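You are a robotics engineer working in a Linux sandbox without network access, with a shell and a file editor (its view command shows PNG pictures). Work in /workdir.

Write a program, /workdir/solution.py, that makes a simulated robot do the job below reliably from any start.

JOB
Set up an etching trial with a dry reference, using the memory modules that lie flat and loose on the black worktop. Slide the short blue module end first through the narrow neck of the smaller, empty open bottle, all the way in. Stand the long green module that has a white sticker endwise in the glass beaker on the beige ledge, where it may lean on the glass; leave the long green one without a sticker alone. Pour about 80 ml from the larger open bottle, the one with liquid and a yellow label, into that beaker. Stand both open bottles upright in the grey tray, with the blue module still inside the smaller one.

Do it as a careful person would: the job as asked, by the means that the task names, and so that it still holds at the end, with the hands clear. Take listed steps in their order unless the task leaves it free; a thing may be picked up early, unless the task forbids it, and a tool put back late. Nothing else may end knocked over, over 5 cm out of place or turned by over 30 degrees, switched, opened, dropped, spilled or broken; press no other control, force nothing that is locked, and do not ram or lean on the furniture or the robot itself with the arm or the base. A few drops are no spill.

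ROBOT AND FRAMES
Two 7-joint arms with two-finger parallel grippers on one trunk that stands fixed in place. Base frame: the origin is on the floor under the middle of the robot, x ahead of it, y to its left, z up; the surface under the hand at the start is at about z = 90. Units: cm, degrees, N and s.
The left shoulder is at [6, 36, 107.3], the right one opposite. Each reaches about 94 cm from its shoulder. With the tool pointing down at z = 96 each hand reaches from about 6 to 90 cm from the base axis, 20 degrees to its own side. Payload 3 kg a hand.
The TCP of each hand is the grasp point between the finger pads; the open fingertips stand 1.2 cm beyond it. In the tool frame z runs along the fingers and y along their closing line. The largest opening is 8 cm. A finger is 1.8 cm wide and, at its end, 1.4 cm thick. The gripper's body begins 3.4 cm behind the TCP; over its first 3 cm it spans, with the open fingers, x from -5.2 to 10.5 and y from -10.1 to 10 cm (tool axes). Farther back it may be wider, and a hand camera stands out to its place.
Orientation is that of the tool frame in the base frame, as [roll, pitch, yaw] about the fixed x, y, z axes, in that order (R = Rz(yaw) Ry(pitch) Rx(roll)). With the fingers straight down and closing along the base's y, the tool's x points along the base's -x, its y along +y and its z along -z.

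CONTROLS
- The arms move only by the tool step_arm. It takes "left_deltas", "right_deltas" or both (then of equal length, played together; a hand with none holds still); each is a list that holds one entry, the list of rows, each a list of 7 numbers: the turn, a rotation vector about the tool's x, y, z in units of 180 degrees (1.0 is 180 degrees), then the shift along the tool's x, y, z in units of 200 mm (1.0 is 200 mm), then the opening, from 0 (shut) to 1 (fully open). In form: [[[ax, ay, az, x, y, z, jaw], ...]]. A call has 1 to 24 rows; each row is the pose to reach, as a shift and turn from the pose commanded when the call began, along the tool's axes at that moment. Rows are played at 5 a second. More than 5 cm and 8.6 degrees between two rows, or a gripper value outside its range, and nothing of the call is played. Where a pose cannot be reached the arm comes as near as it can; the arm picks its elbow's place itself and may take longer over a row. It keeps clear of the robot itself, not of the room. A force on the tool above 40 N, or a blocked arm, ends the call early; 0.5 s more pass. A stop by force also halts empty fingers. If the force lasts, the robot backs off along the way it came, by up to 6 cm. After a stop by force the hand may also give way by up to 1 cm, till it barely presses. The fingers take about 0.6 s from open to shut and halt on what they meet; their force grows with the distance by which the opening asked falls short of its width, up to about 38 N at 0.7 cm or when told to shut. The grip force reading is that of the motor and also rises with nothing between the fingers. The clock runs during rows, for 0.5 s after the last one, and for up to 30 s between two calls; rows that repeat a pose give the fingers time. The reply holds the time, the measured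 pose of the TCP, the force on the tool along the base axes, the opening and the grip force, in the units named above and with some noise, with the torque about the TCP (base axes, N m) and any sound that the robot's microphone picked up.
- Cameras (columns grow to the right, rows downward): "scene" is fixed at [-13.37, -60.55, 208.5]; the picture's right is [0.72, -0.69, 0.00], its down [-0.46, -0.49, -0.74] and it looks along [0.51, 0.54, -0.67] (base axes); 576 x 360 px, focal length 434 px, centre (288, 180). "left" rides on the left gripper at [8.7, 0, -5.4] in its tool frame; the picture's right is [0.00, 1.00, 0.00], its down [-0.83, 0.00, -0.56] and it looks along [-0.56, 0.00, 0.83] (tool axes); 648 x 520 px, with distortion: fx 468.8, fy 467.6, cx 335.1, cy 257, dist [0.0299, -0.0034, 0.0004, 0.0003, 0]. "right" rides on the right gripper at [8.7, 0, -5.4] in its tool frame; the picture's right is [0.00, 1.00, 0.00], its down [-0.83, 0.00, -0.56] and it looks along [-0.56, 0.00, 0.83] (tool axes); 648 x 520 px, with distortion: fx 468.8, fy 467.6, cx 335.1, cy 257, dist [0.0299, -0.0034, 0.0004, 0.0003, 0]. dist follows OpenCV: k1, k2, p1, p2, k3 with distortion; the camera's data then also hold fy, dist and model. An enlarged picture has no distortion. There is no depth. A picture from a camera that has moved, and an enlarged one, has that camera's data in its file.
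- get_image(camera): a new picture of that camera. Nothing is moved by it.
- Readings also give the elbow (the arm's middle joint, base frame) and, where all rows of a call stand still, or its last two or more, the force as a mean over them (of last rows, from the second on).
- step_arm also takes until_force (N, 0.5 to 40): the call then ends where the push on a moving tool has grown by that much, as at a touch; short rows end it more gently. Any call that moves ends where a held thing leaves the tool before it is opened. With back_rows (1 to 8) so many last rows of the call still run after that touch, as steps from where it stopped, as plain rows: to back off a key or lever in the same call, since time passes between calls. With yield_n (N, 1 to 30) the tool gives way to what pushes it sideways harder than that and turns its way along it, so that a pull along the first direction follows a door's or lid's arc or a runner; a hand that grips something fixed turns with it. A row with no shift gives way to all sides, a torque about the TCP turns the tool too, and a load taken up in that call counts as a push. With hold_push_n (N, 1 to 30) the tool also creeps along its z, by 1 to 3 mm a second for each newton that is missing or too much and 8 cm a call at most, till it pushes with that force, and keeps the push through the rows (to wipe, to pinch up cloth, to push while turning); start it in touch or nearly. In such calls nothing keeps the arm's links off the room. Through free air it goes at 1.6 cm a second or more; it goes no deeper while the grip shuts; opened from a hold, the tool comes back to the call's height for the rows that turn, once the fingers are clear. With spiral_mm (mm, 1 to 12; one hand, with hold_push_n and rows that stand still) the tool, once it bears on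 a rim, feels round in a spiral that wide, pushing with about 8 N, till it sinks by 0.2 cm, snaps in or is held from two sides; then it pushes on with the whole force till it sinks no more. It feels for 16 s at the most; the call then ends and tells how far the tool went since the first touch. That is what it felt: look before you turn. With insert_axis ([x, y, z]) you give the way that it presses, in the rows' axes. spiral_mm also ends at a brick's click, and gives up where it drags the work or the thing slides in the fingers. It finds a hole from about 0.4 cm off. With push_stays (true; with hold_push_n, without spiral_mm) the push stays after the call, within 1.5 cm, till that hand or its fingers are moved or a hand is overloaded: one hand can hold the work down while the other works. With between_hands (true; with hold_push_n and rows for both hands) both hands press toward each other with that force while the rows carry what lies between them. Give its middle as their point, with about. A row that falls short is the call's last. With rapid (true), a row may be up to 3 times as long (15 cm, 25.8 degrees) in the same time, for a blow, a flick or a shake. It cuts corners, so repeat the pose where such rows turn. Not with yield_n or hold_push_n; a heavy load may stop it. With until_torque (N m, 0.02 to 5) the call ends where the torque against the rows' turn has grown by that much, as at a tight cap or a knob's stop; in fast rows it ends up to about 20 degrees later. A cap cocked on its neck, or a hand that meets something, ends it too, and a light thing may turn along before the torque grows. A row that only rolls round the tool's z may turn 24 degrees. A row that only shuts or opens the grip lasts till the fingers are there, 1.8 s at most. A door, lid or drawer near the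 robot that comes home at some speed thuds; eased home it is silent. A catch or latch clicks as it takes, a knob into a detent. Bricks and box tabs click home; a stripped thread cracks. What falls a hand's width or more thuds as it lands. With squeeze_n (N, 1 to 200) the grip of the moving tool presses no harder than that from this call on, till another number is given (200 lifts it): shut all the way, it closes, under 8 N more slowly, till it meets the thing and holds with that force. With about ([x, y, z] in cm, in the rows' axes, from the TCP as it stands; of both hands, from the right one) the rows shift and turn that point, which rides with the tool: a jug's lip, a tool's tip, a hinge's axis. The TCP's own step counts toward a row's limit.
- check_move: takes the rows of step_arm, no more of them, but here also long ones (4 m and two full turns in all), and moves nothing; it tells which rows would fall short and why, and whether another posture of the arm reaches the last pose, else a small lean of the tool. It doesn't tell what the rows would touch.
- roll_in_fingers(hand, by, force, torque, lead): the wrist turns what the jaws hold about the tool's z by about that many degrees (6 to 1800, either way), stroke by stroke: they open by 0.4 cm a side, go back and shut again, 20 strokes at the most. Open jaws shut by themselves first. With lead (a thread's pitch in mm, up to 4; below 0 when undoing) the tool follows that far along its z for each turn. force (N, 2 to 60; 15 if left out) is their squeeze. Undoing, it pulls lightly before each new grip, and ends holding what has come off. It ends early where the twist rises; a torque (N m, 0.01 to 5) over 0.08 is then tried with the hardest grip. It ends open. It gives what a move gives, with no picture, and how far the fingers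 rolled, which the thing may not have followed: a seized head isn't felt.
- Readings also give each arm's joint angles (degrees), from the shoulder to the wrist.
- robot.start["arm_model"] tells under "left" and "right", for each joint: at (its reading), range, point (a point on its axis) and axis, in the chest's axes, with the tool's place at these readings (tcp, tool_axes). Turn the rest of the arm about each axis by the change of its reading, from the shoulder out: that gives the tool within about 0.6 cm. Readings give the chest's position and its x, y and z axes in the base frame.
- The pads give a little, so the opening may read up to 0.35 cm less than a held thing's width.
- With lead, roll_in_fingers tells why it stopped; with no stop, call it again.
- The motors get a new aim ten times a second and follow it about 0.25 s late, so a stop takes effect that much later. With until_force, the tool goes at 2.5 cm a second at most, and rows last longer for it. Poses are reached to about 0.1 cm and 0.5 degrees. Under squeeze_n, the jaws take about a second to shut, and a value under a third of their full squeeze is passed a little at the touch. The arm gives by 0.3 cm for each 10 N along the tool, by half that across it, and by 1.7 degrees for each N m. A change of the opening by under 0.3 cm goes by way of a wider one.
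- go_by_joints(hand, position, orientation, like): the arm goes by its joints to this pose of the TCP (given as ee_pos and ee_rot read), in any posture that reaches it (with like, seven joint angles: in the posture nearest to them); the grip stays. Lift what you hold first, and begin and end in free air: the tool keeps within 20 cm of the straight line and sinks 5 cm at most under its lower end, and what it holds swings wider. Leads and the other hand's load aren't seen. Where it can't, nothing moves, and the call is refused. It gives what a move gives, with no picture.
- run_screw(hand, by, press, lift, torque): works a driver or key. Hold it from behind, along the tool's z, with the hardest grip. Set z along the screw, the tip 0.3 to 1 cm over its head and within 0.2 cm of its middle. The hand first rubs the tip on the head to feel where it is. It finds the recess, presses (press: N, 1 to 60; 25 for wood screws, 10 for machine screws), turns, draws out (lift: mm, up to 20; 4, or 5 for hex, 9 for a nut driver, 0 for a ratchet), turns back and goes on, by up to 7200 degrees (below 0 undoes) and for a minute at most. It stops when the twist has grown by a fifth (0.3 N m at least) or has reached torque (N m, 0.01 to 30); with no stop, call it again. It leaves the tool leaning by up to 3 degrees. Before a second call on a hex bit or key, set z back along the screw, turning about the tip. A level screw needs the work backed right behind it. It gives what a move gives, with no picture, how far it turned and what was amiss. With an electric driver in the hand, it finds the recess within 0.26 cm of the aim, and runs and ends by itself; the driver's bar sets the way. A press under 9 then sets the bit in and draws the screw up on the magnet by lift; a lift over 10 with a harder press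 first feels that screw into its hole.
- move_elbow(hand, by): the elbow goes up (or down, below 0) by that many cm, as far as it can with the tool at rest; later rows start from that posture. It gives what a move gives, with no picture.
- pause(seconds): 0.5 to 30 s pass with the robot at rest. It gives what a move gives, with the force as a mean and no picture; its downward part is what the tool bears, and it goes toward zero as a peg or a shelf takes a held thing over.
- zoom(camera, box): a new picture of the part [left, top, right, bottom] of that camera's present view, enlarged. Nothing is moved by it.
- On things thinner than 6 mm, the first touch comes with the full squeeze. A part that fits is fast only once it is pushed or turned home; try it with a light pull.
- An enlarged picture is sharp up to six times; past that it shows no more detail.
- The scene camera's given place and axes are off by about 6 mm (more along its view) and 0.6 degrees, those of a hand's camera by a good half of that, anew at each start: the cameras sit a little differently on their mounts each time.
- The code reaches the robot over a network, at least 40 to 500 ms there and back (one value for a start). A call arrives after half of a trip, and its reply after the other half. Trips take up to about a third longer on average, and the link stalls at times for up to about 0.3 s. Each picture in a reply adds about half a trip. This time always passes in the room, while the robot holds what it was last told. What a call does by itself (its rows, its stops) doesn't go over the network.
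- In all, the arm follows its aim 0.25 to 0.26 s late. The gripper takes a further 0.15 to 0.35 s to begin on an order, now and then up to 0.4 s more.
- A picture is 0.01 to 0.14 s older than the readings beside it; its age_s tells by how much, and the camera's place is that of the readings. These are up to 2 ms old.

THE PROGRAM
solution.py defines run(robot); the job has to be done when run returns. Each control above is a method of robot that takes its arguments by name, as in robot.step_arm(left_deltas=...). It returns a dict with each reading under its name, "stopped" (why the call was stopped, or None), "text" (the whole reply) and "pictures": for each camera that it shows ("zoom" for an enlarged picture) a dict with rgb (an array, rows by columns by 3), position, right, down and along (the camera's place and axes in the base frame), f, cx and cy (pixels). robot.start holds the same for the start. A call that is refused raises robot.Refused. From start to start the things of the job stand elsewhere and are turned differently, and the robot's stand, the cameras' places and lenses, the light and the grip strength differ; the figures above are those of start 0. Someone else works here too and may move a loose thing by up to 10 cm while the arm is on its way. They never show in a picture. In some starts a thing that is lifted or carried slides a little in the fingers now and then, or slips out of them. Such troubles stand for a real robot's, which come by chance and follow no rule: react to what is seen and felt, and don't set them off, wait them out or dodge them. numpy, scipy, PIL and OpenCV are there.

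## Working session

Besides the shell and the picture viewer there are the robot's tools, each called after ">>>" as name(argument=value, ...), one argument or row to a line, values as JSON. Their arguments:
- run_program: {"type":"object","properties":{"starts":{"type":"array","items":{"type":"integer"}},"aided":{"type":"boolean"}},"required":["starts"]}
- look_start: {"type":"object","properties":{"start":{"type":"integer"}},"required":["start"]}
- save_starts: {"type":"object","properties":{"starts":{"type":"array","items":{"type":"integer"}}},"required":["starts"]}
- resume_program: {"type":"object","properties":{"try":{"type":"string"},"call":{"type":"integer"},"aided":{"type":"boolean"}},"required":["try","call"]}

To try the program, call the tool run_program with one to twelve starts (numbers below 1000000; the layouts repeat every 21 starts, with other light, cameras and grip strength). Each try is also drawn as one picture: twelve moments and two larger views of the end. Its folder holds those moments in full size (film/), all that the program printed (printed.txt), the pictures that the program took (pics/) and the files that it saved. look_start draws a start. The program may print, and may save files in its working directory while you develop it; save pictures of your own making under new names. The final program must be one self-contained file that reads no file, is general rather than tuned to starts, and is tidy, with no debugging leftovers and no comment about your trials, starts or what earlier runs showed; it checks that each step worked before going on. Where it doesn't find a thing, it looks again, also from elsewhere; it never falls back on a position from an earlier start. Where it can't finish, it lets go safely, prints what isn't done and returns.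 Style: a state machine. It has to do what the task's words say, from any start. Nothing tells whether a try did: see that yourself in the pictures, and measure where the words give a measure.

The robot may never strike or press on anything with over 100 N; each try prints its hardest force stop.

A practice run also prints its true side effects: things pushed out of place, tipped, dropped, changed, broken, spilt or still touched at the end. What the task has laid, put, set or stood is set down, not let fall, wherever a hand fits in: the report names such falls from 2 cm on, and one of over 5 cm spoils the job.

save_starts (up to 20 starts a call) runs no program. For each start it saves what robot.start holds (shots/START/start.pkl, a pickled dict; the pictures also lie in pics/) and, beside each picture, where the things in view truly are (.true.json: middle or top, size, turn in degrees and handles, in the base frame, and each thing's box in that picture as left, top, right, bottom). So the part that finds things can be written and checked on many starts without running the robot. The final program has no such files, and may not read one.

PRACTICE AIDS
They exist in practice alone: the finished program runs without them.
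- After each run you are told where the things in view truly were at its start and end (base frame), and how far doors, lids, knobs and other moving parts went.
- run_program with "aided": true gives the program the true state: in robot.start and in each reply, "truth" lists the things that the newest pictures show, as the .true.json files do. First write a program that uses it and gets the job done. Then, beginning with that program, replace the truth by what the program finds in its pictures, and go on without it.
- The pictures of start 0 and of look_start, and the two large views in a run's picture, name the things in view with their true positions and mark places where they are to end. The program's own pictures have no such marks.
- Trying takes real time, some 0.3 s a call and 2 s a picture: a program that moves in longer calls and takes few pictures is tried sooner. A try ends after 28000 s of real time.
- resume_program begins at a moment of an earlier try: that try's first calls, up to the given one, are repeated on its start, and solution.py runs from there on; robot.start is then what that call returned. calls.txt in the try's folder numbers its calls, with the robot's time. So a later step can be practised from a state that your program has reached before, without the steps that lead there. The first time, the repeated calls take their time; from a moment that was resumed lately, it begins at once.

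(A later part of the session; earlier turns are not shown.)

```bash
cd /workdir; ls; wc -l src/*.py solution.py; cat dev/build.sh; cat src/a_core.py
```

```text
dev
old
pics
runs
shots
solution.py
src
start0
viz
   116 src/a_core.py
   124 src/b_arm.py
   359 src/c_move.py
   425 src/d_eye.py
   550 src/e_job.py
  1626 solution.py
  3200 total
#!/bin/sh
# usage: build.sh stub|dev|final
cd /workdir
case $1 in
stub) cat src/a_core.py src/b_arm.py src/c_move.py src/d_eye.py dev/stub.py src/e_job.py dev/spy.py > solution.py;;
dev) cat src/a_core.py src/b_arm.py src/c_move.py src/d_eye.py src/e_job.py dev/spy.py > solution.py;;
final) cat src/a_core.py src/b_arm.py src/c_move.py src/d_eye.py src/e_job.py > solution.py;;
esac
python -c "import ast;ast.parse(open('solution.py').read())"; wc -l solution.py
"""Set up an etching trial: two memory modules, a measured pour, two bottles into the tray.

Units are cm and degrees. Poses are 4 x 4 matrices in the robot's base frame.
"""
from collections import Counter, namedtuple
from enum import Enum, auto
from functools import reduce
from itertools import islice, product

import cv2
import numpy as np
from scipy import ndimage
from scipy.spatial.distance import cdist
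from scipy.spatial.transform import Rotation

UP = np.array([0.0, 0.0, 1.0])
TABLE = 90.0
FULL_OPENING = 8.0
FINGER_TIP, FINGER_HALF_WIDTH = 1.2, 0.9

# Glassware: overall height and radius, and the height of the shoulder and radius of the neck.
Glass = namedtuple("Glass", "height radius shoulder neck")
GLASS = {"sample": Glass(9.35, 2.8, 5.6, 2.03), "etchant": Glass(13.7, 3.6, 9.6, 2.03), "beaker": Glass(9.5, 3.6, 9.5, 3.6)}
BOTTLES = ("sample", "etchant")
GLASS_FLOOR = 0.4
TRAY = np.array([19.5, 12.9, 3.2])
MODULES = {"blue": np.array([6.76, 3.0, 0.3]), "green": np.array([13.33, 3.15, 0.3]),
           "plain": np.array([13.33, 3.0, 0.2])}


class Trouble(Exception):
    """A step did not work; the state machine decides how to go on."""


# ---------------------------------------------------------------- geometry

def unit(v):
    return np.asarray(v, float) / np.linalg.norm(v)


def heading(degrees):
    return np.array([np.cos(np.radians(degrees)), np.sin(np.radians(degrees)), 0.0])


def bearing(v):
    return np.degrees(np.arctan2(v[1], v[0]))


def slope(towards, degrees):
    """The unit vector that rises by that angle over a heading."""
    return heading(towards) * np.cos(np.radians(degrees)) + UP * np.sin(np.radians(degrees))


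def wrap(degrees):
    return (degrees + 180) % 360 - 180


def pose(rotation=np.eye(3), position=(0, 0, 0)):
    T = np.eye(4)
    T[:3, :3], T[:3, 3] = rotation, position
    return T


def spin(axis, degrees):
    return Rotation.from_rotvec(unit(axis) * np.radians(degrees)).as_matrix()


def axes(z, x_hint):
    y = unit(np.cross(z, x_hint))
    return np.column_stack([np.cross(y, unit(z)), y, unit(z)])


def shifted(T, by):
    return pose(T[:3, :3], T[:3, 3] + by)


def inverse(T):
    return np.linalg.inv(T)


def apply(T, points):
    return np.asarray(points, float) @ T[:3, :3].T + T[:3, 3]


def rotation_between(A, B):
    return Rotation.from_matrix(B[:3, :3] @ A[:3, :3].T).as_rotvec()


def gap(A, B):
    """Distance and angle between two poses."""
    return np.linalg.norm(B[:3, 3] - A[:3, 3]), np.degrees(np.linalg.norm(rotation_between(A, B)))


def blend(A, B, share):
    turned = Rotation.from_rotvec(rotation_between(A, B) * share).as_matrix()
    return pose(turned @ A[:3, :3], A[:3, 3] + share * (B[:3, 3] - A[:3, 3]))


def densify(poses, step, turn):
    """The path through the poses in steps of at most that length and angle."""
    path = [poses[0]]
    for A, B in zip(poses, poses[1:]):
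        count = int(np.ceil(max(np.divide(gap(A, B), (step, turn)).max(), 1e-6)))
        path += [blend(A, B, k / count) for k in range(1, count + 1)]
    return path


def axis_turns(axis, radians):
    """Rotation matrices about a coordinate axis, one for each angle."""
    i, j = (axis + 1) % 3, (axis + 2) % 3
    R = np.zeros(np.shape(radians) + (3, 3))
    R[..., axis, axis] = 1
    R[..., i, i] = R[..., j, j] = np.cos(radians)
    R[..., j, i] = np.sin(radians)
    R[..., i, j] = -R[..., j, i]
    return R
```

```bash
cd /workdir; cat src/d_eye.py
```

```text
# ---------------------------------------------------------------- pictures

class View:
    """One picture of a hand camera, with the camera's true pose and what the robot itself hides."""

    def __init__(self, picture, camera, hiding=(), arm=None):
        self.rgb, self.arm = picture["rgb"], arm
        self.camera, self.position = camera, camera[:3, 3]
        self.focal = np.array([picture["f"], picture.get("fy", picture["f"])])
        self.centre = np.array([picture["cx"], picture["cy"]]) - 0.5
        self.distortion = picture.get("dist", np.zeros(5))
        self.blurred = {}
        self.free_depth = np.full(self.rgb.shape[:2], FAR, np.float32)
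        for *centre, radius in sorted(hiding, key=lambda ball: -self.depth(ball[:3])):
            depth = self.depth(centre)
            if depth > max(radius, 0.7 * np.linalg.norm(centre - self.position)):
                cv2.circle(self.free_depth, self.project(centre).astype(int).tolist(),
                           int(radius * self.focal[0] / depth), float(depth), -1)

    def depth(self, points):
        return (points - self.position) @ self.camera[:3, 2]

    def project(self, points):
        local = (points - self.position) @ self.camera[:3, :3]
        x, y = np.moveaxis(np.clip(local[..., :2] / np.maximum(local[..., 2:], 0.1), -1, 1), -1, 0)
        k1, k2, p1, p2, k3 = self.distortion
        r = x * x + y * y
        gain = 1 + r * (k1 + r * (k2 + r * k3))
        bent = x * gain + 2 * p1 * x * y + p2 * (r + 2 * x * x), y * gain + p1 * (r + 2 * y * y) + 2 * p2 * x * y
        return np.stack(bent, -1) * self.focal + self.centre

    def pixel_size(self, point):
        return np.linalg.norm(point - self.position) / self.focal[0]

    def levels(self, points, blur=0.6):
        """Log colour at a two-dimensional array of points; NaN where they are not seen."""
        blur = max(0.6, round(blur * 2) / 2)
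        if blur not in self.blurred:
            self.blurred[blur] = np.log(cv2.GaussianBlur(self.rgb.astype(np.float32), (0, 0), blur) + 14)
        pixels = self.project(points).astype(np.float32)
        levels = cv2.remap(self.blurred[blur], pixels, None, cv2.INTER_LINEAR, borderMode=cv2.BORDER_REPLICATE)
        levels[cv2.remap(self.free_depth, pixels, None, cv2.INTER_NEAREST) < np.abs(self.depth(points))] = np.nan
        return levels

    def share_seen(self, points):
        return np.isfinite(self.levels(np.array([points]))).mean()


def hiding_balls(arm):
    """The other arm with its load, and the arm's own fingers: what stands in its camera's way."""
    centres, radii = arm.other.chain.balls(arm.other.posture, arm.other.balls())
    fingers = [(x, side * (arm.opening / 2 + 0.7 + max(0, -z)), z)
               for x in (-0.4, 0.3) for side in (1, -1) for z in (0.6, 0, -0.8, -1.6)]
    return np.vstack([np.c_[centres[0], radii * 0.9], np.c_[apply(arm.T, fingers), np.full(len(fingers), 0.75)]])


def take_view(arm, point=None, radius=None):
    """A new picture of an arm's camera: all it sees or, enlarged, what lies within a radius of a point."""
    if point is None:
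        picture = arm.robot.get_image(camera=arm.side)["pictures"][arm.side]
    else:
        whole = View(arm.lens, arm.T @ CAMERA_MOUNT @ arm.mount_error)
        size = np.array(whole.rgb.shape[1::-1])
        half = size * np.clip(radius / whole.pixel_size(point) / size[1], 1 / 12, 1 / 2)
        middle = np.clip(whole.project(point), half, size - half)
        box = np.r_[middle - half, middle + half].round().astype(int).tolist()
        picture = arm.robot.zoom(camera=arm.side, box=box)["pictures"]["zoom"]
    turn = Rotation.from_matrix(np.column_stack([picture[axis] for axis in ("right", "down", "along")]))
    return View(picture, pose(turn.as_matrix(), picture["position"]) @ arm.mount_error, hiding_balls(arm), arm)


# ---------------------------------------------------------------- what things look like

RISE, STEP, DARK_LINE = range(3)   # brighter along the normal; a change either way; darker than both sides


class Pattern:
    """Points on a thing's edges, each with a tangent, a normal and a kind of edge."""

    def __init__(self, parts, width, contrast):
        rows = np.vstack(parts)
        self.points, self.tangents, self.normals = rows[:, 0:3], rows[:, 3:6], rows[:, 6:9]
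        self.kinds = rows[:, 9].astype(int)
        self.width = width          # how far to either side of an edge its two colours are compared
        self.contrast = contrast    # the log contrast that counts as a clear edge


def line(start, end, normal, kind, spacing):
    count = max(1, round(np.linalg.norm(np.subtract(end, start)) / spacing))
    points = np.linspace(start, end, 2 * count + 1)[1::2]
    return np.c_[points, np.tile([*unit(np.subtract(end, start)), *normal, kind], (count, 1))]


def rectangle(xs, ys, z, kind, spacing, outwards=1, corner=0.0):
    sides = [line((x, ys[0] + corner, z), (x, ys[1] - corner, z), (sign * outwards, 0, 0), kind, spacing)
             for x, sign in zip(xs, (-1, 1))]
    sides += [line((xs[0] + corner, y, z), (xs[1] - corner, y, z), (0, sign * outwards, 0), kind, spacing)
              for y, sign in zip(ys, (-1, 1))]
    return np.vstack(sides)


def ring(radius, z, count):
    return np.array([[*(heading(a) * radius + UP * z), *heading(a + 90), *heading(a), DARK_LINE]
                     for a in np.arange(count) * 360 / count])


def inside(points, xs, ys):
    """How far points of a plane lie inside a rectangle."""
    return -box_distance(points[..., :2], np.array([xs[0], ys[0]]), np.array([xs[1], ys[1]]))


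# The face of each module: its dark chips and white stickers, as ranges of x and y.
Face = namedtuple("Face", "chips stickers")
FACES = {
    "blue": Face([((x - 0.53, x + 0.53), ys) for x in (-2.45, -0.81, 0.9, 2.46) for ys in ((0.41, 1.13), (-0.78, -0.05))],
                 [((-1.46, 1.17), (-1.02, 0.61))]),
    "green": Face([((x - 0.51, x + 0.51), (-1.3, 0.88)) for x in (-5.5, -4.1, -2.7, -1.3, -0.05, 1.2, 2.6, 4.02, 5.44)],
                  [((2.84, 5.58), (-1.02, 0.6)), ((-5.91, -5.31), (-1.1, 0.7))]),
    "plain": Face([((side * x - 0.5, side * x + 0.5), (-0.62, 0.52)) for x in (1.44, 2.81, 4.17, 5.55) for side in (1, -1)],
                  []),
}


def module_pattern(name):
    """The board's outline, its chips where no sticker covers them, and the stickers."""
    length, width, thickness = MODULES[name]
    edges = np.vstack([rectangle(*chip, thickness / 2, RISE, 0.8) for chip in FACES[name].chips])
    for sticker in FACES[name].stickers:
        edges = edges[inside(edges, *sticker) < -0.12]
    labels = [rectangle(*sticker, thickness / 2, RISE, 0.35, -1, 0.1) for sticker in FACES[name].stickers]
    outline = rectangle((-length / 2, length / 2), (-width / 2, width / 2), 0.04, STEP, 0.6)
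    return Pattern([outline, edges, *labels], 0.07, 0.35)


def module_shades(name, points):
    """The log brightness of a module's face at points of its plane, above that of its chips."""
    shades = np.where(points[..., 1] > MODULES[name][1] / 2 - 0.35, 0.9, 0.55)
    for areas, shade in zip(FACES[name], (0, 1.1)):
        for area in areas:
            shades[inside(points, *area) > 0] = shade
    return shades


def tray_pattern():
    """Both borders of the rim, at the two ends: the middle of a long side tells nothing of where along it lies."""
    x, y = TRAY[:2] / 2
    rows = np.vstack([rectangle((inset - x, x - inset), (inset - y, y - inset), TRAY[2], kind, 1.0, corner=1)
                      for inset, kind in ((0, STEP), (0.48, RISE))])
    return Pattern([rows[np.abs(rows[:, 0]) > 4.5]], 0.14, 0.2)


def finger_pattern():
    """The borders between the open white fingers and their black pads, in the camera's frame."""
    parts = []
    for side in (1, -1):
        tip, heel, back, end = np.array([(0.9, 4.925, 0.98), (0.9, 4.952, -0.62),
                                         (0.7, 4.795, -0.62), (-0.5, 4.795, -0.62)]) * (1, side, 1)
        parts += [line(tip, heel, (0, side, 0), RISE, 0.1), line(back, end, (0, side, 0), RISE, 0.15),
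                  line(tip - (0, side * 0.6, 0), tip + (0, side * 0.4, 0), (0, 0, 1), STEP, 0.2)]
    rows = np.vstack(parts)
    to_camera = inverse(CAMERA_MOUNT)
    rows[:, :3] = apply(to_camera, rows[:, :3])
    rows[:, 3:9] = (rows[:, 3:9].reshape(-1, 3) @ to_camera[:3, :3].T).reshape(-1, 6)
    return Pattern([rows], 0.04, 0.4)


PATTERNS = {
    "tray": tray_pattern(),
    "beaker": Pattern([ring(3.38, 9.5, 64)], 0.25, 0.25),
    "etchant": Pattern([ring(1.9, 13.7, 48)], 0.22, 0.25),
    "sample": Pattern([ring(1.9, 9.35, 48)], 0.22, 0.25),
    **{name: module_pattern(name) for name in MODULES},
}


# ---------------------------------------------------------------- matching

Match = namedtuple("Match", "score pose")


def edge_contrast(behind, middle, ahead, kind):
    """How strongly the three colours across an edge show that kind of edge."""
    if kind == DARK_LINE:
        contrast = np.minimum(ahead, behind) - middle
    else:
        contrast = ahead - behind if kind == RISE else np.abs(ahead - behind)
    return np.maximum(np.maximum(contrast[..., 0], contrast[..., 1]), contrast[..., 2])


def snap_edges(pattern, T, view, reach):
    """For each edge point the direction across it as the camera sees it, the way to the best edge, and its clearness."""
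    across = np.cross(pattern.points - apply(inverse(T), view.position), pattern.tangents)
    across /= np.linalg.norm(across, axis=1, keepdims=True) * np.copysign(1, (across * pattern.normals).sum(1))[:, None]
    points, ways = apply(T, pattern.points)[:, None], (across @ T[:3, :3].T)[:, None]
    pixel = view.pixel_size(points.mean((0, 1)))
    width = max(pattern.width, pixel * (2.2 if DARK_LINE in pattern.kinds else 1.2))
    offsets = np.linspace(-reach, reach, 21)
    behind, middle, ahead = (view.levels(points + (offsets + side)[:, None] * ways, 0.3 * width / pixel)
                             for side in (-width, 0, width))
    contrast = np.choose(pattern.kinds[:, None], [edge_contrast(behind, middle, ahead, kind) for kind in range(3)])
    best = (np.nan_to_num(contrast) * np.exp(-0.5 * (offsets / reach) ** 2)).argmax(1)
    clearness = np.clip(contrast[np.arange(len(best)), best] / pattern.contrast, 0, 1)
    return across, offsets[best], clearness * (np.abs(offsets[best]) < reach)


def fit(pattern, start, view, spread, reaches):
    """Move a pattern onto the edges in a picture, in passes that each look so far for them.

    spread: how far the pose may be off along and about each of its own axes. The score is the
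    mean clearness of the edges that are in view; it is lowered if less than half of them are.
    """
    scale = np.array(spread) * np.repeat([1, np.pi / 180], 3)
    pixel = view.pixel_size(apply(start, pattern.points).mean(0))
    change, T = np.zeros(6), start
    for reach in reaches:
        across, offsets, clearness = snap_edges(pattern, T, view, reach)
        noise, step = max(pixel, reach / 4), np.zeros(6)
        rows, misses = np.c_[across, np.cross(pattern.points, across)] * scale / noise, offsets / noise
        for _ in range(4):
            trusted = rows.T * np.nan_to_num(clearness) / (1 + (misses - rows @ step) ** 2)
            step = np.linalg.solve(trusted @ rows + np.eye(6), trusted @ misses - change)
        change = change + step
        T = start @ pose(Rotation.from_rotvec((change * scale)[3:]).as_matrix(), (change * scale)[:3])
    clearness = snap_edges(pattern, T, view, max(0.08, pixel))[2]
    return Match(np.nansum(clearness) / max(np.isfinite(clearness).sum(), len(clearness) / 2), T)


def best_of(matches):
    return max(matches, key=lambda match: match.score, default=Match(0, None))


def plane_grid(low, high, cell, z):
    xs, ys = np.meshgrid(np.arange(low[0], high[0], cell), np.arange(low[1], high[1], cell), indexing="ij")
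    return np.dstack([xs, ys, np.full(xs.shape, z)])


def peaks(scores, yaws, places, least):
    """Matches at the highest points of a stack of score maps, one map for each yaw."""
    best = scores.max(0)
    tops = np.argwhere((best == ndimage.maximum_filter(best, 5)) & (best > least))
    matches = [Match(best[i, j], pose(spin(UP, yaws[scores[:, i, j].argmax()]), places[i, j])) for i, j in tops]
    return sorted(matches, key=lambda match: -match.score)


def sweep_edges(name, view, low, high):
    """Try a standing thing's rim at every place between two corners, and at every yaw."""
    pattern, cell, directions = PATTERNS[name], 0.16, 24
    yaws = range(0, 180, 4) if name == "tray" else [0]
    margin = int(np.linalg.norm(pattern.points[:, :2], axis=1).max() / cell) + 2
    places = plane_grid(low - margin * cell, high + margin * cell, cell, TABLE)
    rim = view.levels(places + UP * pattern.points[0, 2], 0.5 * cell / view.pixel_size(places.mean((0, 1))))
    places = places[margin:-margin, margin:-margin]
    responses = {}
    for kind in set(pattern.kinds):
        contrasts = []
        for direction in range(directions):
            dx, dy, _ = heading(direction * 360 / directions) * pattern.width / cell * 1.1
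            behind, ahead = (cv2.warpAffine(rim, np.array([[1, 0, side * dy], [0, 1, side * dx]]), rim.shape[1::-1],
                                            borderMode=cv2.BORDER_REPLICATE) for side in (1, -1))
            contrasts.append(np.clip(np.nan_to_num(edge_contrast(behind, rim, ahead, kind)) / pattern.contrast, 0, 1))
        responses[kind] = contrasts - np.roll(contrasts, directions // 4, axis=0) / 2   # clutter shows all ways
    scores = np.zeros((len(yaws), *places.shape[:2]), np.float32)
    for total, yaw in zip(scores, yaws):
        cells = np.round(pattern.points @ spin(UP, yaw).T / cell).astype(int) + margin
        turned = np.round((bearing(pattern.normals.T) + yaw) * directions / 360).astype(int) % directions
        for (i, j, _), direction, kind in zip(cells, turned, pattern.kinds):
            total += responses[kind][direction, i:i + total.shape[0], j:j + total.shape[1]]
    return peaks(scores / len(pattern.points), yaws, places, 0.12)


def sweep_face(name, view, low, high):
    """Correlate a flat module's face with the picture at every place between two corners, and at every yaw."""
    cell, margin, yaws = 0.18, 39, range(0, 360, 5)
    length, width, thickness = MODULES[name]
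    places = plane_grid(low - margin * cell, high + margin * cell, cell, TABLE + thickness / 2 + 0.1)
    levels = view.levels(places + UP * thickness / 2, 0.5 * cell / view.pixel_size(places.mean((0, 1)))).max(2)
    levels = np.nan_to_num(levels - 4.5)
    offsets = plane_grid((-margin * cell,) * 2, ((margin + 0.5) * cell,) * 2, cell, 0)
    scores = []
    for yaw in yaws:
        local = offsets @ spin(UP, yaw)
        mask = inside(local, (-length / 2, length / 2), (-width / 2, width / 2)) > 0.05
        template = np.zeros(mask.shape)
        shades = module_shades(name, local[mask])
        template[mask] = (shades - shades.mean()) / shades.std()
        mean, square, likeness = (cv2.matchTemplate(image, (kernel / mask.sum()).astype(np.float32), cv2.TM_CCORR)
                                  for image, kernel in ((levels, mask), (levels ** 2, mask), (levels, template)))
        scores.append(likeness / np.sqrt(square - mean ** 2 + 0.01))
    return peaks(np.array(scores), yaws, places[margin:-margin, margin:-margin], 0.3)


def sweep(name, view, low, high):
    return (sweep_face if name in MODULES else sweep_edges)(name, view, low, high)


# ---------------------------------------------------------------- finding things

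SURE = {"tray": 0.6, "beaker": 0.38, "etchant": 0.45, "sample": 0.5, "blue": 0.8, "green": 0.8, "plain": 0.75}
LIQUID_WHITENESS = 0.15
FARTHEST_MOVE = 11.0   # of a thing between two looks


def calibrate(arm):
    """Work out from the open fingers how the camera really sits on the hand."""
    picture = arm.robot.get_image(camera=arm.side)["pictures"][arm.side]
    view = View(picture, np.eye(4))
    match = best_of(fit(finger_pattern(), pose(position=(0, 0, z)), view, (0.3, 0.3, 0.5, 0.35, 0.35, 0.35),
                        (0.7, 0.4, 0.2, 0.1, 0.06)) for z in (-1, -0.5, 0, 0.5, 1))
    if match.score > 0.6:
        arm.lens, arm.mount_error = picture, inverse(match.pose)


def find_corner(views):
    """Where the bright ledge ends at the black worktop, and that at the white wall; None if not seen."""
    cell, low = 0.25, np.array([35.0, -85.0])
    ground = np.array([view.levels(plane_grid(low, (115, 45), cell, TABLE), 1.5)[..., 0] for view in views])

    def darkening(levels, least_length):
        drop = np.clip((levels[:, :-8] - levels[:, 8:]) / 0.7, -1, 1)
        clear = np.nansum(drop, (0, 2)) / np.maximum(np.isfinite(drop).sum((0, 2)), least_length / cell)
        near = np.arange(len(clear))[max(0, clear.argmax() - 9):clear.argmax() + 10]
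        return near[clear[near] >= 0.93 * clear.max()].mean() + 4 if clear.max() > 0.5 else None

    i = darkening(ground, 30)
    j = i and darkening(ground[:, int(i) + 8:int(i) + 72, :240].transpose(0, 2, 1), 8)
    return j and low + np.array([i, j]) * cell


def middle(name, T):
    """The middle of the face or rim by which a thing is found."""
    return apply(T, PATTERNS[name].points).mean(0)


def close_view(arm, name, T, margin=3.0):
    return take_view(arm, middle(name, T), np.linalg.norm(PATTERNS[name].points[:, :2], axis=1).max() + margin)


def refine(name, view, guess):
    spread = (1, 1, 0.05, 0, 0, 0) if name in GLASS else (1, 1, 0.15, 1, 1, 5)
    return fit(PATTERNS[name], guess, view, spread, (0.3, 0.2, 0.15, 0.1))


def is_other_glass(name, view, room, T):
    """Whether what looks like a rim lies in line with other glassware, which is full of such rings."""
    ray = np.linspace(view.position, 2 * middle(name, T) - view.position, 200)
    return name in GLASS and any(thing_distance(other, apply(inverse(place), ray[ray[:, 2] > TABLE])).min() < -0.5
                                 for other, place in room.things.items() if other in GLASS and other != name)


def match_near(name, view, room, known, reach=FARTHEST_MOVE):
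    """The best fit of a thing that stands or lies within the reach of a known pose."""
    found = [shifted(T, UP * (known - T)[2, 3]) for _, T in sweep(name, view, known[:2, 3] - reach, known[:2, 3] + reach)]
    near = [T for T in found if gap(known, T)[0] < 2][:3]
    far = [T for T in found[:5] if gap(known, T)[0] >= 2 and not is_other_glass(name, view, room, T)][:2]
    score, T = best_of(refine(name, view, T) for T in near + far)
    if name == "tray" and score and T[:3, 0] @ known[:3, 0] < 0:   # its two ends look alike
        T = T @ pose(spin(UP, 180))
    return Match(score, T)


def find_near(name, view, room):
    """The pose of a thing that has been seen before, or None."""
    match = match_near(name, view, room, room.things[name])
    print("  near %s %.2f" % (name, match.score), match.score and (match.pose - room.things[name])[:3, 3])
    return match.pose if match.score > SURE[name] else None


def find(name, views, room):
    """The pose of a thing anywhere in the pictures, or None. Each new find is checked in an enlarged picture."""
    known = room.things.get(name)
    if known is not None:
        match = best_of(refine(name, view, known) for view in views)
        print("  still %s %.2f %.2f" % (name, match.score, gap(known, match.pose)[0]))
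        if match.score > max(SURE[name], 0.9 * (name == "tray")) and gap(known, match.pose)[0] < 0.7:
            return known
    low, high = room.corner + (-LEDGE_DEPTH, 0), room.corner + (22, 100)
    found = [(match, view) for view in views for match in sweep(name, view, low, high)[:6]
             if not is_other_glass(name, view, room, match.pose)]
    for (_, guess), view in sorted(found, key=lambda entry: -entry[0].score)[:4]:
        close = close_view(view.arm, name, guess)
        score, T = match_near(name, close, room, guess, 2)
        print("  find %s %.2f %.2f" % (name, _, score), guess[:2, 3])
        if score > SURE[name] and (name not in BOTTLES or
                                   (whiteness(view, T[:3, 3]) > LIQUID_WHITENESS) == (name == "etchant")):
            return T
    return None


def whiteness(view, place):
    """How much whiter than its surroundings the inside of a bottle looks, as it does with the liquid in it."""
    around = np.array([heading(a) for a in range(0, 360, 10)])
    inner, outer = (np.nanmedian(view.levels(place + radii[:, None, None] * around + UP * z)[..., 2])
                    for radii, z in ((np.array([0.5, 1.2, 2.0]), 6), (np.array([6.0, 7.5, 9.0]), 3)))
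    return inner - outer


def follow_module(name, view, expected, pivot):
    """The pose of a module that may have slid along its length or swung about a point; None if not seen."""
    spread, reaches = (0.5, 0.2, 0.5, 2, 5, 3), (0.4, 0.25, 0.15, 0.1, 0.07)
    match = fit(PATTERNS[name], expected, view, spread, reaches)
    if match.score < 0.8:
        about = pose(position=apply(inverse(expected), pivot))
        starts = [expected @ about @ pose(spin((0, 1, 0), swing), (slide, 0, 0)) @ inverse(about)
                  for swing, slide in product(range(-24, 25, 6), np.arange(-1.5, 1.6, 0.5))]
        match = best_of(fit(PATTERNS[name], start, view, spread, reaches) for start in starts)
    print("  module %.2f" % match.score, (inverse(expected) @ match.pose)[:3, 3], np.degrees(rotation_between(np.eye(4), inverse(expected) @ match.pose)))
    return match.pose if match.score > 0.55 else None


def find_in_hand(arm, view):
    """The grip on a module as the hand's camera shows it."""
    arm.check_grip()
    T = follow_module(arm.grip.name, view, arm.T @ arm.grip.pose, arm.T[:3, 3])
    if T is None:
        raise Trouble(f"the {arm.grip.name} module is not seen in the fingers")
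    return Grip(arm.grip.name, inverse(arm.T) @ T)


def blue_share(view, place, low, high):
    """How much of a bottle's inside, between two heights, looks blue."""
    offsets = plane_grid((-1.5, -1.5), (1.6, 1.6), 0.15, 0).reshape(-1, 3)
    levels = view.levels(place + offsets + np.linspace(low, high, 20)[:, None, None] * UP)
    return np.mean((levels[..., 2] - levels[..., 0] > 0.35) & (levels[..., 2] - levels[..., 1] > 0.15))
```

```bash
cd /workdir; cat src/e_job.py
```

```text
# ---------------------------------------------------------------- grasps and placings

BITE = {"blue": 0.7, "green": 1.1}   # from a module's end to where the fingers' lower corner meets it
MODULE_OPENING = 4.6
LEAN = 20                            # of the green module in the beaker


def camera_at(eye, target, roll):
    """The tool pose whose camera looks from the eye at the target."""
    along = unit(target - eye)
    return pose(spin(along, roll) @ axes(along, (0.01, 1, 0.01)), eye) @ inverse(CAMERA_MOUNT)


def view_options(arm, name, T, earlier=()):
    """Places, away from those of earlier views, where an arm's camera sees a thing past the other arm."""
    centres, radii = arm.other.occupied()
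    points, options = apply(T, PATTERNS[name].points), []
    for towards, rise, distance in product(range(0, 360, 30), (35, 50, 65, 80), (36, 52)):
        eye = points.mean(0) + slope(towards, rise) * distance
        rays = np.linspace(points[::6], eye, 20)[1:]
        hidden = (cdist(rays.reshape(-1, 3), centres) < radii).any(1).reshape(len(rays), -1).any(0).mean()
        if hidden < 0.6 and all(np.linalg.norm(eye - view.position) > 18 for view in earlier):
            cost = 8 * hidden + abs(rise - 65) / 20 + distance / 40
            options += [Option(cost, [camera_at(eye, points.mean(0), roll)]) for roll in range(0, 360, 90)]
    return options


def module_grasp(name, module, end, tilt):
    """Fingers on the long edges near one end of a flat module, tilted towards its free end."""
    free = 0 if end > 0 else 180
    rotation = axes(slope(free, tilt - 90), slope(free, tilt))
    corner = -heading(free) * (MODULES[name][0] / 2 - BITE[name]) - UP * 0.1
    return module @ pose(rotation, corner - rotation @ (-FINGER_HALF_WIDTH, 0, FINGER_TIP))


def crowding(room, grasp):
    """The cost of a grasp whose fingers would come down on the module that is to be left alone."""
    if "plain" not in room.things:
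        return 0
    tips = [(-FINGER_HALF_WIDTH, side * y, FINGER_TIP) for side in (1, -1) for y in np.arange(1.6, 3.8, 0.5)]
    return 6 * (thing_distance("plain", apply(inverse(room.things["plain"]) @ grasp, tips)).min() < 0.5)


def end_down(grip, position, facing, lean=0):
    """The tool pose that has a held module's free end at the position, pointing down."""
    end = -np.sign(inverse(grip.pose)[0, 3])
    free_end = grip.pose @ pose(np.diag([end, end, 1]), (end * MODULES[grip.name][0] / 2, 0, 0))
    return pose(axes(slope(facing, -lean), -UP), position) @ inverse(free_end)


def insertion_options(room, grip):
    """The camera is to look along the ledge, so that it sees the rim against a plain ground."""
    rim = room.place("sample") + UP * GLASS["sample"].height
    return [Option(2 * abs(heading(facing)[0]), [end_down(grip, rim + UP * h, facing) for h in (2.5, -4.7)], facing)
            for facing in range(0, 360, 15)]


def standing_options(room, grip, away):
    """The module is to lean about towards the heading given, away from the side that is poured from."""
    floor = room.place("beaker") + UP * GLASS_FLOOR
    options = []
    for facing, side in product(range(0, 360, 15), (1, -1)):
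        towards = heading(facing) * side
        off = abs(wrap(bearing(towards) - away))
        if off <= 100:
            poses = [end_down(grip, floor + UP * 11, facing), end_down(grip, floor + UP * 4, facing),
                     end_down(grip, floor + UP * 0.7 - towards, facing, side * LEAN)]
            options.append(Option((off / 50) ** 2, poses))
    return options


def bottle_grasps(name, bottle, to_pour):
    """Round the body from the side to pour, else round the neck from above."""
    glass, options = GLASS[name], []
    height, short, pitches = (7.0, 0.7, (20, 30, 12)) if to_pour else (glass.height - 1.0, 0, (90, 70, 50))
    for (rank, pitch), yaw in product(enumerate(pitches), range(0, 360, 15 if to_pour else 30)):
        grasp = pose(axes(slope(yaw, -pitch), slope(yaw, 90 - pitch)), bottle + UP * height - heading(yaw) * short)
        above = shifted(grasp, UP * (glass.height - height + 3))
        options.append(Option(rank * 0.7, [shifted(above, UP * 2 - heading(yaw) * 2), above, grasp]))
    return options


def pour_pose(grip, beaker, way, twist, tilt):
    """The tool pose that has the bottle tilted towards a heading, with its lip close over the beaker."""
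    bottle, tilting = GLASS[grip.name], spin(heading(way + 90), tilt)
    tilts = (0, 30, 50, 70, 80)
    lip = (beaker + UP * np.interp(tilt, tilts, (16.2, 15.2, 14.2, 12.6, 12.0))
           - heading(way) * np.interp(tilt, tilts, (7.8, 4.8, 2.7, 1.2, 0.7)))
    foot = lip - tilting @ (heading(way) * bottle.neck + UP * bottle.height)
    turn = spin(UP, way + twist - bearing(inverse(grip.pose)[:3, 2]))
    return pose(tilting @ turn, foot) @ inverse(grip.pose)


def pour_options(room, grip, tool):
    beaker, options = room.place("beaker"), []
    for turn, twist in product(range(-90, 91, 15), range(-90, 91, 30)):
        way = bearing(tool[:3, 2]) + turn - twist
        options.append(Option(abs(turn) / 90 + abs(twist) / 120,
                              [pour_pose(grip, beaker, way, twist, tilt) for tilt in (0, 30, 50, 70, 80, 90, 98)],
                              (way, twist)))
    return options


def setting_options(grip, tool, spots):
    """An upright bottle comes down on one of the spots, each given with its cost."""
    rotation = (tool @ grip.pose)[:3, :3]
    upright = spin(UP, bearing(rotation[:, 0]))
    options = []
    for (cost, spot), turn in product(spots, range(-150, 151, 15)):
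        down = pose(spin(UP, turn) @ upright, spot) @ inverse(grip.pose)
        options.append(Option(cost + abs(turn) / 120, [shifted(down, UP * 5.2), shifted(down, UP * 1.2)]))
    return options


def tray_spots(room, name, arm):
    """A place at each end of the tray; the end on the arm's own side is the first choice."""
    spots = [apply(room.things["tray"], (side * (7.4 - GLASS[name].radius), 0, 0.2)) for side in (1, -1)]
    spots.sort(key=lambda spot: np.linalg.norm(spot - arm.chain.shoulder) - np.linalg.norm(spot - arm.other.chain.shoulder))
    return list(zip((0, 1.5), spots))


def in_beaker(room, module):
    foot = min(apply(module, np.array([(1, 0, 0), (-1, 0, 0)]) * MODULES["green"] / 2), key=lambda end: end[2])
    return np.linalg.norm(foot - room.place("beaker")) < GLASS["beaker"].radius


def in_tray(room, name):
    local = apply(inverse(room.things["tray"]), room.place(name))
    return (np.abs(local[:2]) < TRAY[:2] / 2 - GLASS[name].radius).all()


# ---------------------------------------------------------------- the state machine

POUR_ML = 80
NEWTONS_PER_ML = 0.0098
ML_PER_DEGREE = 8.7   # what the large bottle gives for each degree of tilt, once it flows
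TRIES = 6


class State(Enum):
    ORIENT = auto()
    SURVEY = auto()
    PICK_MODULE = auto()
    INSERT = auto()
    STAND = auto()
    PICK_BOTTLE = auto()
    POUR = auto()
    STOW = auto()
    CHECK = auto()
    RECOVER = auto()
    GIVE_UP = auto()
    DONE = auto()


Step = namedtuple("Step", "words thing target pick use")
STEPS = (
    Step("the blue module into the small bottle", "blue", "sample", State.PICK_MODULE, State.INSERT),
    Step("the green module into the beaker", "green", "beaker", State.PICK_MODULE, State.STAND),
    Step(f"{POUR_ML} ml into the beaker", "etchant", "beaker", State.PICK_BOTTLE, State.POUR),
    Step("the large bottle into the tray", "etchant", "tray", State.PICK_BOTTLE, State.STOW),
    Step("the small bottle into the tray", "sample", "tray", State.PICK_BOTTLE, State.STOW),
)


class Job:
    """Each state is a method that does its part, checks it and returns the next state."""

    def __init__(self, robot):
        self.room = Room()
        self.left, self.right = self.arms = [Arm(robot, side, self.room) for side in ("left", "right")]
        self.left.other, self.right.other = self.right, self.left
        self.todo = list(STEPS)
        self.oriented = False
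        self.troubles = Counter()
        self.full_weight = None
        self.poured = 0.0

    def run(self):
        state = State.ORIENT
        while state is not State.DONE:
            try:
                state = getattr(self, state.name.lower())()
            except Trouble as trouble:
                print(f"{state.name}: {trouble}")
                self.troubles[len(self.todo)] += 1
                state = State.RECOVER if self.troubles[len(self.todo)] < TRIES else State.GIVE_UP

    @property
    def step(self):
        return self.todo[0]

    @property
    def holder(self):
        return next((arm for arm in self.arms if arm.grip), None)

    def step_done(self):
        print(f"Done: {self.todo.pop(0).words}.")
        if not self.todo:
            return State.CHECK
        return self.step.use if self.holder else State.SURVEY

    # ---- looking

    def note(self, name, T):
        """Record where a thing is, and move the module in it along. Returns how far it has moved."""
        shift = T[:3, 3] - self.room.things.get(name, T)[:3, 3]
        if name == "beaker" and STEPS[1] not in self.todo:
            self.room.things["green"] = shifted(self.room.things["green"], shift)
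        self.room.things[name] = T
        return shift

    def look_again(self, name, view, tolerance=1.8):
        """Refine a thing's place from a new picture. Returns the correction, which has to be small."""
        known, T = self.room.things[name], find_near(name, view, self.room)
        if T is None:
            raise Trouble(f"the {name} is not where it was")
        shift = self.note(name, T)
        if np.linalg.norm(shift) > tolerance or (name not in GLASS and gap(known, T)[1] > 8):
            raise Trouble(f"the {name} has been moved")
        return shift

    def watch(self, arm, name):
        """Look again at a thing with the camera of an arm that has been aimed at it."""
        return self.look_again(name, close_view(arm, name, self.room.things[name], 5))

    def note_all(self, names, views):
        """Find things in the pictures, the easier ones first. Returns those that were not seen."""
        missing = []
        for name in sorted(names, key=list(PATTERNS).index):
            T = find(name, views, self.room)
            if T is None:
                missing.append(name)
            else:
                self.note(name, T)
        return missing

    def overview(self):
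        """A picture from high over the ledge with each free hand."""
        x, y = self.room.corner
        inner_first = sorted(self.arms, key=lambda arm: arm.outwards * arm.T[1, 3])
        placed = [arm for arm in inner_first if not arm.grip and self.hover(arm, x - 14, y + 44 + arm.outwards * 22)]
        return [take_view(arm) for arm in placed]

    def hover(self, arm, x, y):
        options = [Option(back / 5 + down / 5, [camera_at(np.array([x - back, y, TABLE + 58 - down]),
                                                          np.array([x, y, TABLE]), roll)])
                   for back, down, roll in product((0, 6, 12), (0, 6), (0, 180))]
        return arm.go(options) is not None

    def observe(self, arm):
        """Aim an arm's camera at the target that the other arm is about to go to."""
        if not arm.go(view_options(arm, self.step.target, self.room.things[self.step.target])):
            raise Trouble(f"there is no view of the {self.step.target}")

    def search(self, name):
        """Look for a thing from other places: where it was, then along the ledge and the worktop."""
        places = [self.room.corner + (dx, dy) for dx in ((8, -16) if name in MODULES else (-16, 8))
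                  for dy in (40, 15, 65, 90)]
        if name in self.room.things:
            places[:0] = [self.room.place(name)[:2]] * 2
        views = []
        for place in places:
            T = pose(position=(*place, TABLE))
            arm = self.holder.other if self.holder else self.by_distance(T[:3, 3])[0]
            if not self.holder:
                arm.other.park()
            if arm.go(view_options(arm, name, T, views)):
                views = [take_view(arm)]
                if not self.note_all([name], views):
                    return
        raise Trouble(f"the {name} was not found")

    # ---- handling

    def by_distance(self, point):
        return sorted(self.arms, key=lambda arm: np.linalg.norm(point - arm.chain.shoulder))

    def reach_for(self, options, opening):
        """Bring an arm over the grasp from which the whole step is carried out with most ease."""
        name, choices = self.step.thing, []
        for arm in self.arms:
            arm.park()
        for arm in self.arms:
            least = np.inf
            for rank, plan in enumerate(islice(arm.plans(options, tool_balls(opening), [name]), 40)):
                if least < plan.cost + 1 + rank / 2:
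                    break
                thing = self.room.things.pop(name)
                onward = self.placing_plan(arm, plan.postures[-1], Grip(name, inverse(plan.poses[-1]) @ thing))
                self.room.things[name], arm.claimed = thing, arm.claimed[:0]
                if onward:
                    choices.append((plan.cost + onward.cost, arm, plan))
                    least = min(least, choices[-1][0])
        for _, arm, plan in sorted(choices, key=lambda choice: choice[0]):
            if arm.start_on(plan):
                arm.asked_opening = opening
                return arm, plan.option
        raise Trouble(f"there is no way to take the {name}")

    def placing_plan(self, arm, posture, grip):
        """The best way to bring a held thing to the step's target while the other hand can watch, or None."""
        target, options = self.step.target, self.placing_options(arm, grip, arm.chain.tool(posture))
        if grip.name in MODULES:
            plans = arm.plans(options, tool_balls(MODULES[grip.name][1], grip), [target])
        else:
            plans = arm.carry_plans(posture, options, grip)
        for plan in islice(plans, 4):
            arm.claim(plan)
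            if self.step.use is State.INSERT or any(arm.other.plans(
                    view_options(arm.other, target, self.room.things[target]), arm.other.balls())):
                return plan
        return None

    def approach(self):
        """Plan the held thing's way, bring a module over the target, and aim the other camera. Returns arm and plan."""
        arm = self.holder
        arm.other.park()
        if arm.grip.name in MODULES:
            arm.rise()
        plan = self.placing_plan(arm, arm.posture, arm.grip)
        if not plan or (arm.grip.name in MODULES and not arm.start_on(plan)):
            self.put_back(arm)
            raise Trouble(f"there is no way to the {self.step.target} with this grasp")
        if self.step.use is not State.INSERT:
            self.observe(arm.other)
        return arm, plan

    def placing_options(self, arm, grip, tool):
        use = self.step.use
        if use is State.INSERT:
            return insertion_options(self.room, grip)
        if use is State.STAND:
            return standing_options(self.room, grip, bearing(self.room.place("beaker") - self.left.chain.shoulder))
        if use is State.POUR:
            return pour_options(self.room, grip, tool)
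        return setting_options(grip, tool, tray_spots(self.room, grip.name, arm))

    def carry(self, arm, plan):
        """Carry a bottle while the other hand's camera watches the target. Returns the target's correction."""
        target = self.step.target
        shift = self.watch(arm.other, target)
        path = densify([arm.T] + plan.poses, 1, 4)[1:]
        for leg in np.array_split(path, int(np.ceil(len(path) / 18))):
            arm.follow([shifted(T, shift) for T in leg], speed=6, turn_rate=20)
            shift = shift + self.watch(arm.other, target)
        return shift

    def set_down(self, arm, poses, opening):
        """Lower what is held till it stands, let go and draw the fingers off."""
        if poses:
            arm.follow(poses, speed=4, until_force=4)
        if not arm.feel(-UP * 2.5, 2.5):
            raise Trouble(f"the {arm.grip.name} found nothing to stand on")
        arm.release(opening)
        arm.follow([shifted(arm.T, UP * 4)], speed=4)

    def put_back(self, arm):
        """Set what an arm holds down where it was taken from or, a bottle, on a free spot of the ledge."""
        if arm.grip.name in MODULES:
            option = arm.go([Option(0, [shifted(arm.origin @ inverse(arm.grip.pose), UP)])])
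        else:
            below = (arm.T @ arm.grip.pose)[:3, 3] * (1, 1, 0) + UP * TABLE
            spots = [arm.origin[:3, 3], below] + [below + heading(a) * 10 for a in range(0, 360, 45)]
            spots = [(np.linalg.norm(spot - below) / 10, spot) for spot in spots
                     if 5 < self.room.corner[0] - spot[0] < LEDGE_DEPTH - 5]
            plan = next(arm.carry_plans(arm.posture, setting_options(arm.grip, arm.T, spots), arm.grip), None)
            option = plan and plan.option
            if plan:
                arm.follow(plan.poses, speed=6, turn_rate=20)
        if not option:
            raise Trouble(f"there is no way to put the {arm.grip.name} back")
        self.set_down(arm, option.poses, min(FULL_OPENING, arm.opening + 3))
        arm.rise()

    # ---- states

    def orient(self):
        """Find how each camera sits on its hand, and where the hood is."""
        views = []
        for x, y in ((40, 24), (38, 34), (46, 14), (40, 4)):
            for arm in self.arms:
                if arm.lens is None:
                    calibrate(arm)
            if all(arm.lens for arm in self.arms):
                views += [take_view(arm) for arm in self.arms]
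                corner = find_corner(views)
                if corner is not None:
                    self.room.corner, self.oriented = corner, True
                    return State.SURVEY
            for arm in self.arms:
                self.hover(arm, x, y * arm.outwards)
        raise Trouble("the ledge was not found")

    def survey(self):
        """See where everything is now; search for what the next step needs."""
        names = {"tray", *GLASS, self.step.thing} | ({"plain"} if self.step.thing in MODULES else set())
        if self.holder:
            names.remove(self.holder.grip.name)
        for name in self.note_all(names, self.overview()):
            if name in (self.step.thing, self.step.target) or (name in GLASS and name not in self.room.things):
                self.search(name)
        return self.step.use if self.holder else self.step.pick

    def pick_module(self):
        name = self.step.thing
        module, options = self.room.things[name], []
        for end, tilt in product((1, -1), range(25, 51, 5)):
            grasp = module_grasp(name, module, end, tilt)
            cost = abs(tilt - 45) / 10 + crowding(self.room, grasp)
            options.append(Option(cost, [shifted(grasp, UP * 10), grasp], (end, tilt)))
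        arm, option = self.reach_for(options, MODULE_OPENING)
        for height in (3, 0.6):
            self.look_again(name, take_view(arm))
            arm.follow([shifted(module_grasp(name, self.room.things[name], *option.note), UP * height)])
        if not arm.feel(-UP * 1.4, 2.0, 0.04):
            raise Trouble(f"nothing was felt beside the {name} module")
        arm.take(name, MODULES[name][1])
        arm.follow([shifted(arm.T, UP * 2)], speed=2)
        arm.grip = find_in_hand(arm, take_view(arm))
        return self.step.use

    def insert(self):
        """Line the module's end up with the neck in the hand's own camera, and slide it in."""
        arm, (_, option, *_) = self.approach()
        arm.follow(option.poses[:1])
        for height in (1.0,) + (0.5,) * 9:
            view = take_view(arm)
            arm.grip = find_in_hand(arm, view)
            self.look_again("sample", view)
            aim = end_down(arm.grip, self.room.place("sample") + UP * (GLASS["sample"].height + height), option.note)
            error = (aim - arm.T)[:3, 3] @ (arm.T @ arm.grip.pose)[:3, :3]
            print("  error", error, gap(aim, arm.T)[1])
            if (np.abs(error) < (0.2, 0.06, 0.2)).all() and gap(aim, arm.T)[1] < 2:
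                arm.feel(-UP * 5.8, 1.5, 0.06)
                if aim[2, 3] - arm.T[2, 3] > 4.2:
                    break
                arm.follow([shifted(arm.T, UP * (aim - arm.T)[2, 3])], speed=3)
            else:
                arm.follow([aim], speed=3)
        else:
            raise Trouble("the blue module does not go through the neck")
        arm.release(MODULE_OPENING)
        arm.follow([shifted(arm.T, UP * 3)], speed=3)
        share = blue_share(take_view(arm), self.room.place("sample"), 1.5, 5.5)
        print("  blue share %.3f" % share)
        arm.rise()
        if share < 0.02:
            raise Trouble("the blue module is not seen in the bottle")
        del self.room.things["blue"]
        return self.step_done()

    def stand(self):
        """Lower the module onto the beaker's floor, already leaning, while the other hand watches the beaker."""
        arm, plan = self.approach()
        way, shift = [T @ arm.grip.pose for T in plan.option.poses], np.zeros(3)
        for leg in (way[:1], way[1:2], way[2:]):
            arm.grip = find_in_hand(arm, take_view(arm))
            shift = shift + self.watch(arm.other, "beaker")
            arm.follow([shifted(T, shift) @ inverse(arm.grip.pose) for T in leg], speed=4, until_force=4)
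        self.set_down(arm, [], MODULE_OPENING)
        expected = self.room.things["green"]
        T = follow_module("green", take_view(arm), expected, self.room.place("beaker"))
        arm.rise()
        if T is None or not in_beaker(self.room, T):
            raise Trouble("the green module is not seen standing in the beaker")
        self.room.things["green"] = T
        return self.step_done()

    def pick_bottle(self):
        name, to_pour = self.step.thing, self.step.use is State.POUR
        arm, option = self.reach_for(bottle_grasps(name, self.room.place(name), to_pour), FULL_OPENING)
        arm.follow(option.poses[:1])
        shift = self.look_again(name, take_view(arm))
        arm.follow([shifted(option.poses[1], shift)], speed=4)
        shift = shift + self.look_again(name, take_view(arm))
        arm.follow([shifted(T, shift) for T in option.poses[1:]], speed=4, until_force=4)
        arm.take(name, 2 * (GLASS[name].radius if to_pour else GLASS[name].neck))
        arm.follow([shifted(arm.T, UP * 2)], speed=2)
        arm.check_grip()
        return self.step.use

    def pour(self):
        """Tilt in steps, and weigh after each what has left the bottle."""
        if self.full_weight is None:
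            self.full_weight = self.holder.weigh(30)
        arm, plan = self.approach()
        self.carry(arm, plan)

        def tilted(*tilts):
            return [pour_pose(arm.grip, self.room.place("beaker"), *plan.option.note, tilt) for tilt in tilts]

        try:
            arm.follow(tilted(0, 30, 50, 70), speed=6, turn_rate=15)
            self.watch(arm.other, "beaker")
            tilt = 87
            while tilt < 98:
                arm.follow(tilted(tilt), turn_rate=8)
                arm.weigh(5)
                self.poured = (self.full_weight - arm.weigh(20)) / NEWTONS_PER_ML
                print(f"At {tilt:.1f} degrees {self.poured:.0f} ml have been poured.")
                close_view(arm.other, "beaker", self.room.things["beaker"], 6)
                if self.poured > POUR_ML - 8:
                    break
                tilt += min(POUR_ML - self.poured, 40) / ML_PER_DEGREE
        finally:
            arm.follow(tilted(80, 70, 50, 30, 0), speed=8, turn_rate=20)
        if self.poured <= POUR_ML - 8:
            raise Trouble(f"only {self.poured:.0f} ml came out")
        return self.step_done()

    def stow(self):
        name = self.step.thing
        arm, plan = self.approach()
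        shift = self.carry(arm, plan)
        self.set_down(arm, [shifted(T, shift) for T in plan.option.poses], FULL_OPENING)
        arm.rise()
        self.watch(arm.other, name)
        if not in_tray(self.room, name):
            raise Trouble(f"the {name} bottle does not stand in the tray")
        return self.step_done()

    def check(self):
        """With the hands clear, see that it all still holds."""
        for name in self.note_all({"tray", *GLASS}, self.overview()):
            self.search(name)
        self.todo = [step for step in STEPS if step.use is State.STOW and not in_tray(self.room, step.thing)]
        if self.todo:
            raise Trouble("a bottle is no longer in the tray")
        print("The job is done.")
        return State.DONE

    def recover(self):
        for arm in self.arms:
            if arm.grip and arm.opening < 2:
                arm.release(MODULE_OPENING)
            if not (arm.grip and arm.grip.name in GLASS):
                arm.rise()
        if not self.oriented:
            return State.ORIENT
        return State.SURVEY if self.todo else State.CHECK

    def give_up(self):
        print("Not done:", "; ".join(step.words for step in self.todo) or "the last check")
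        return State.DONE


def run(robot):
    Job(robot).run()
```

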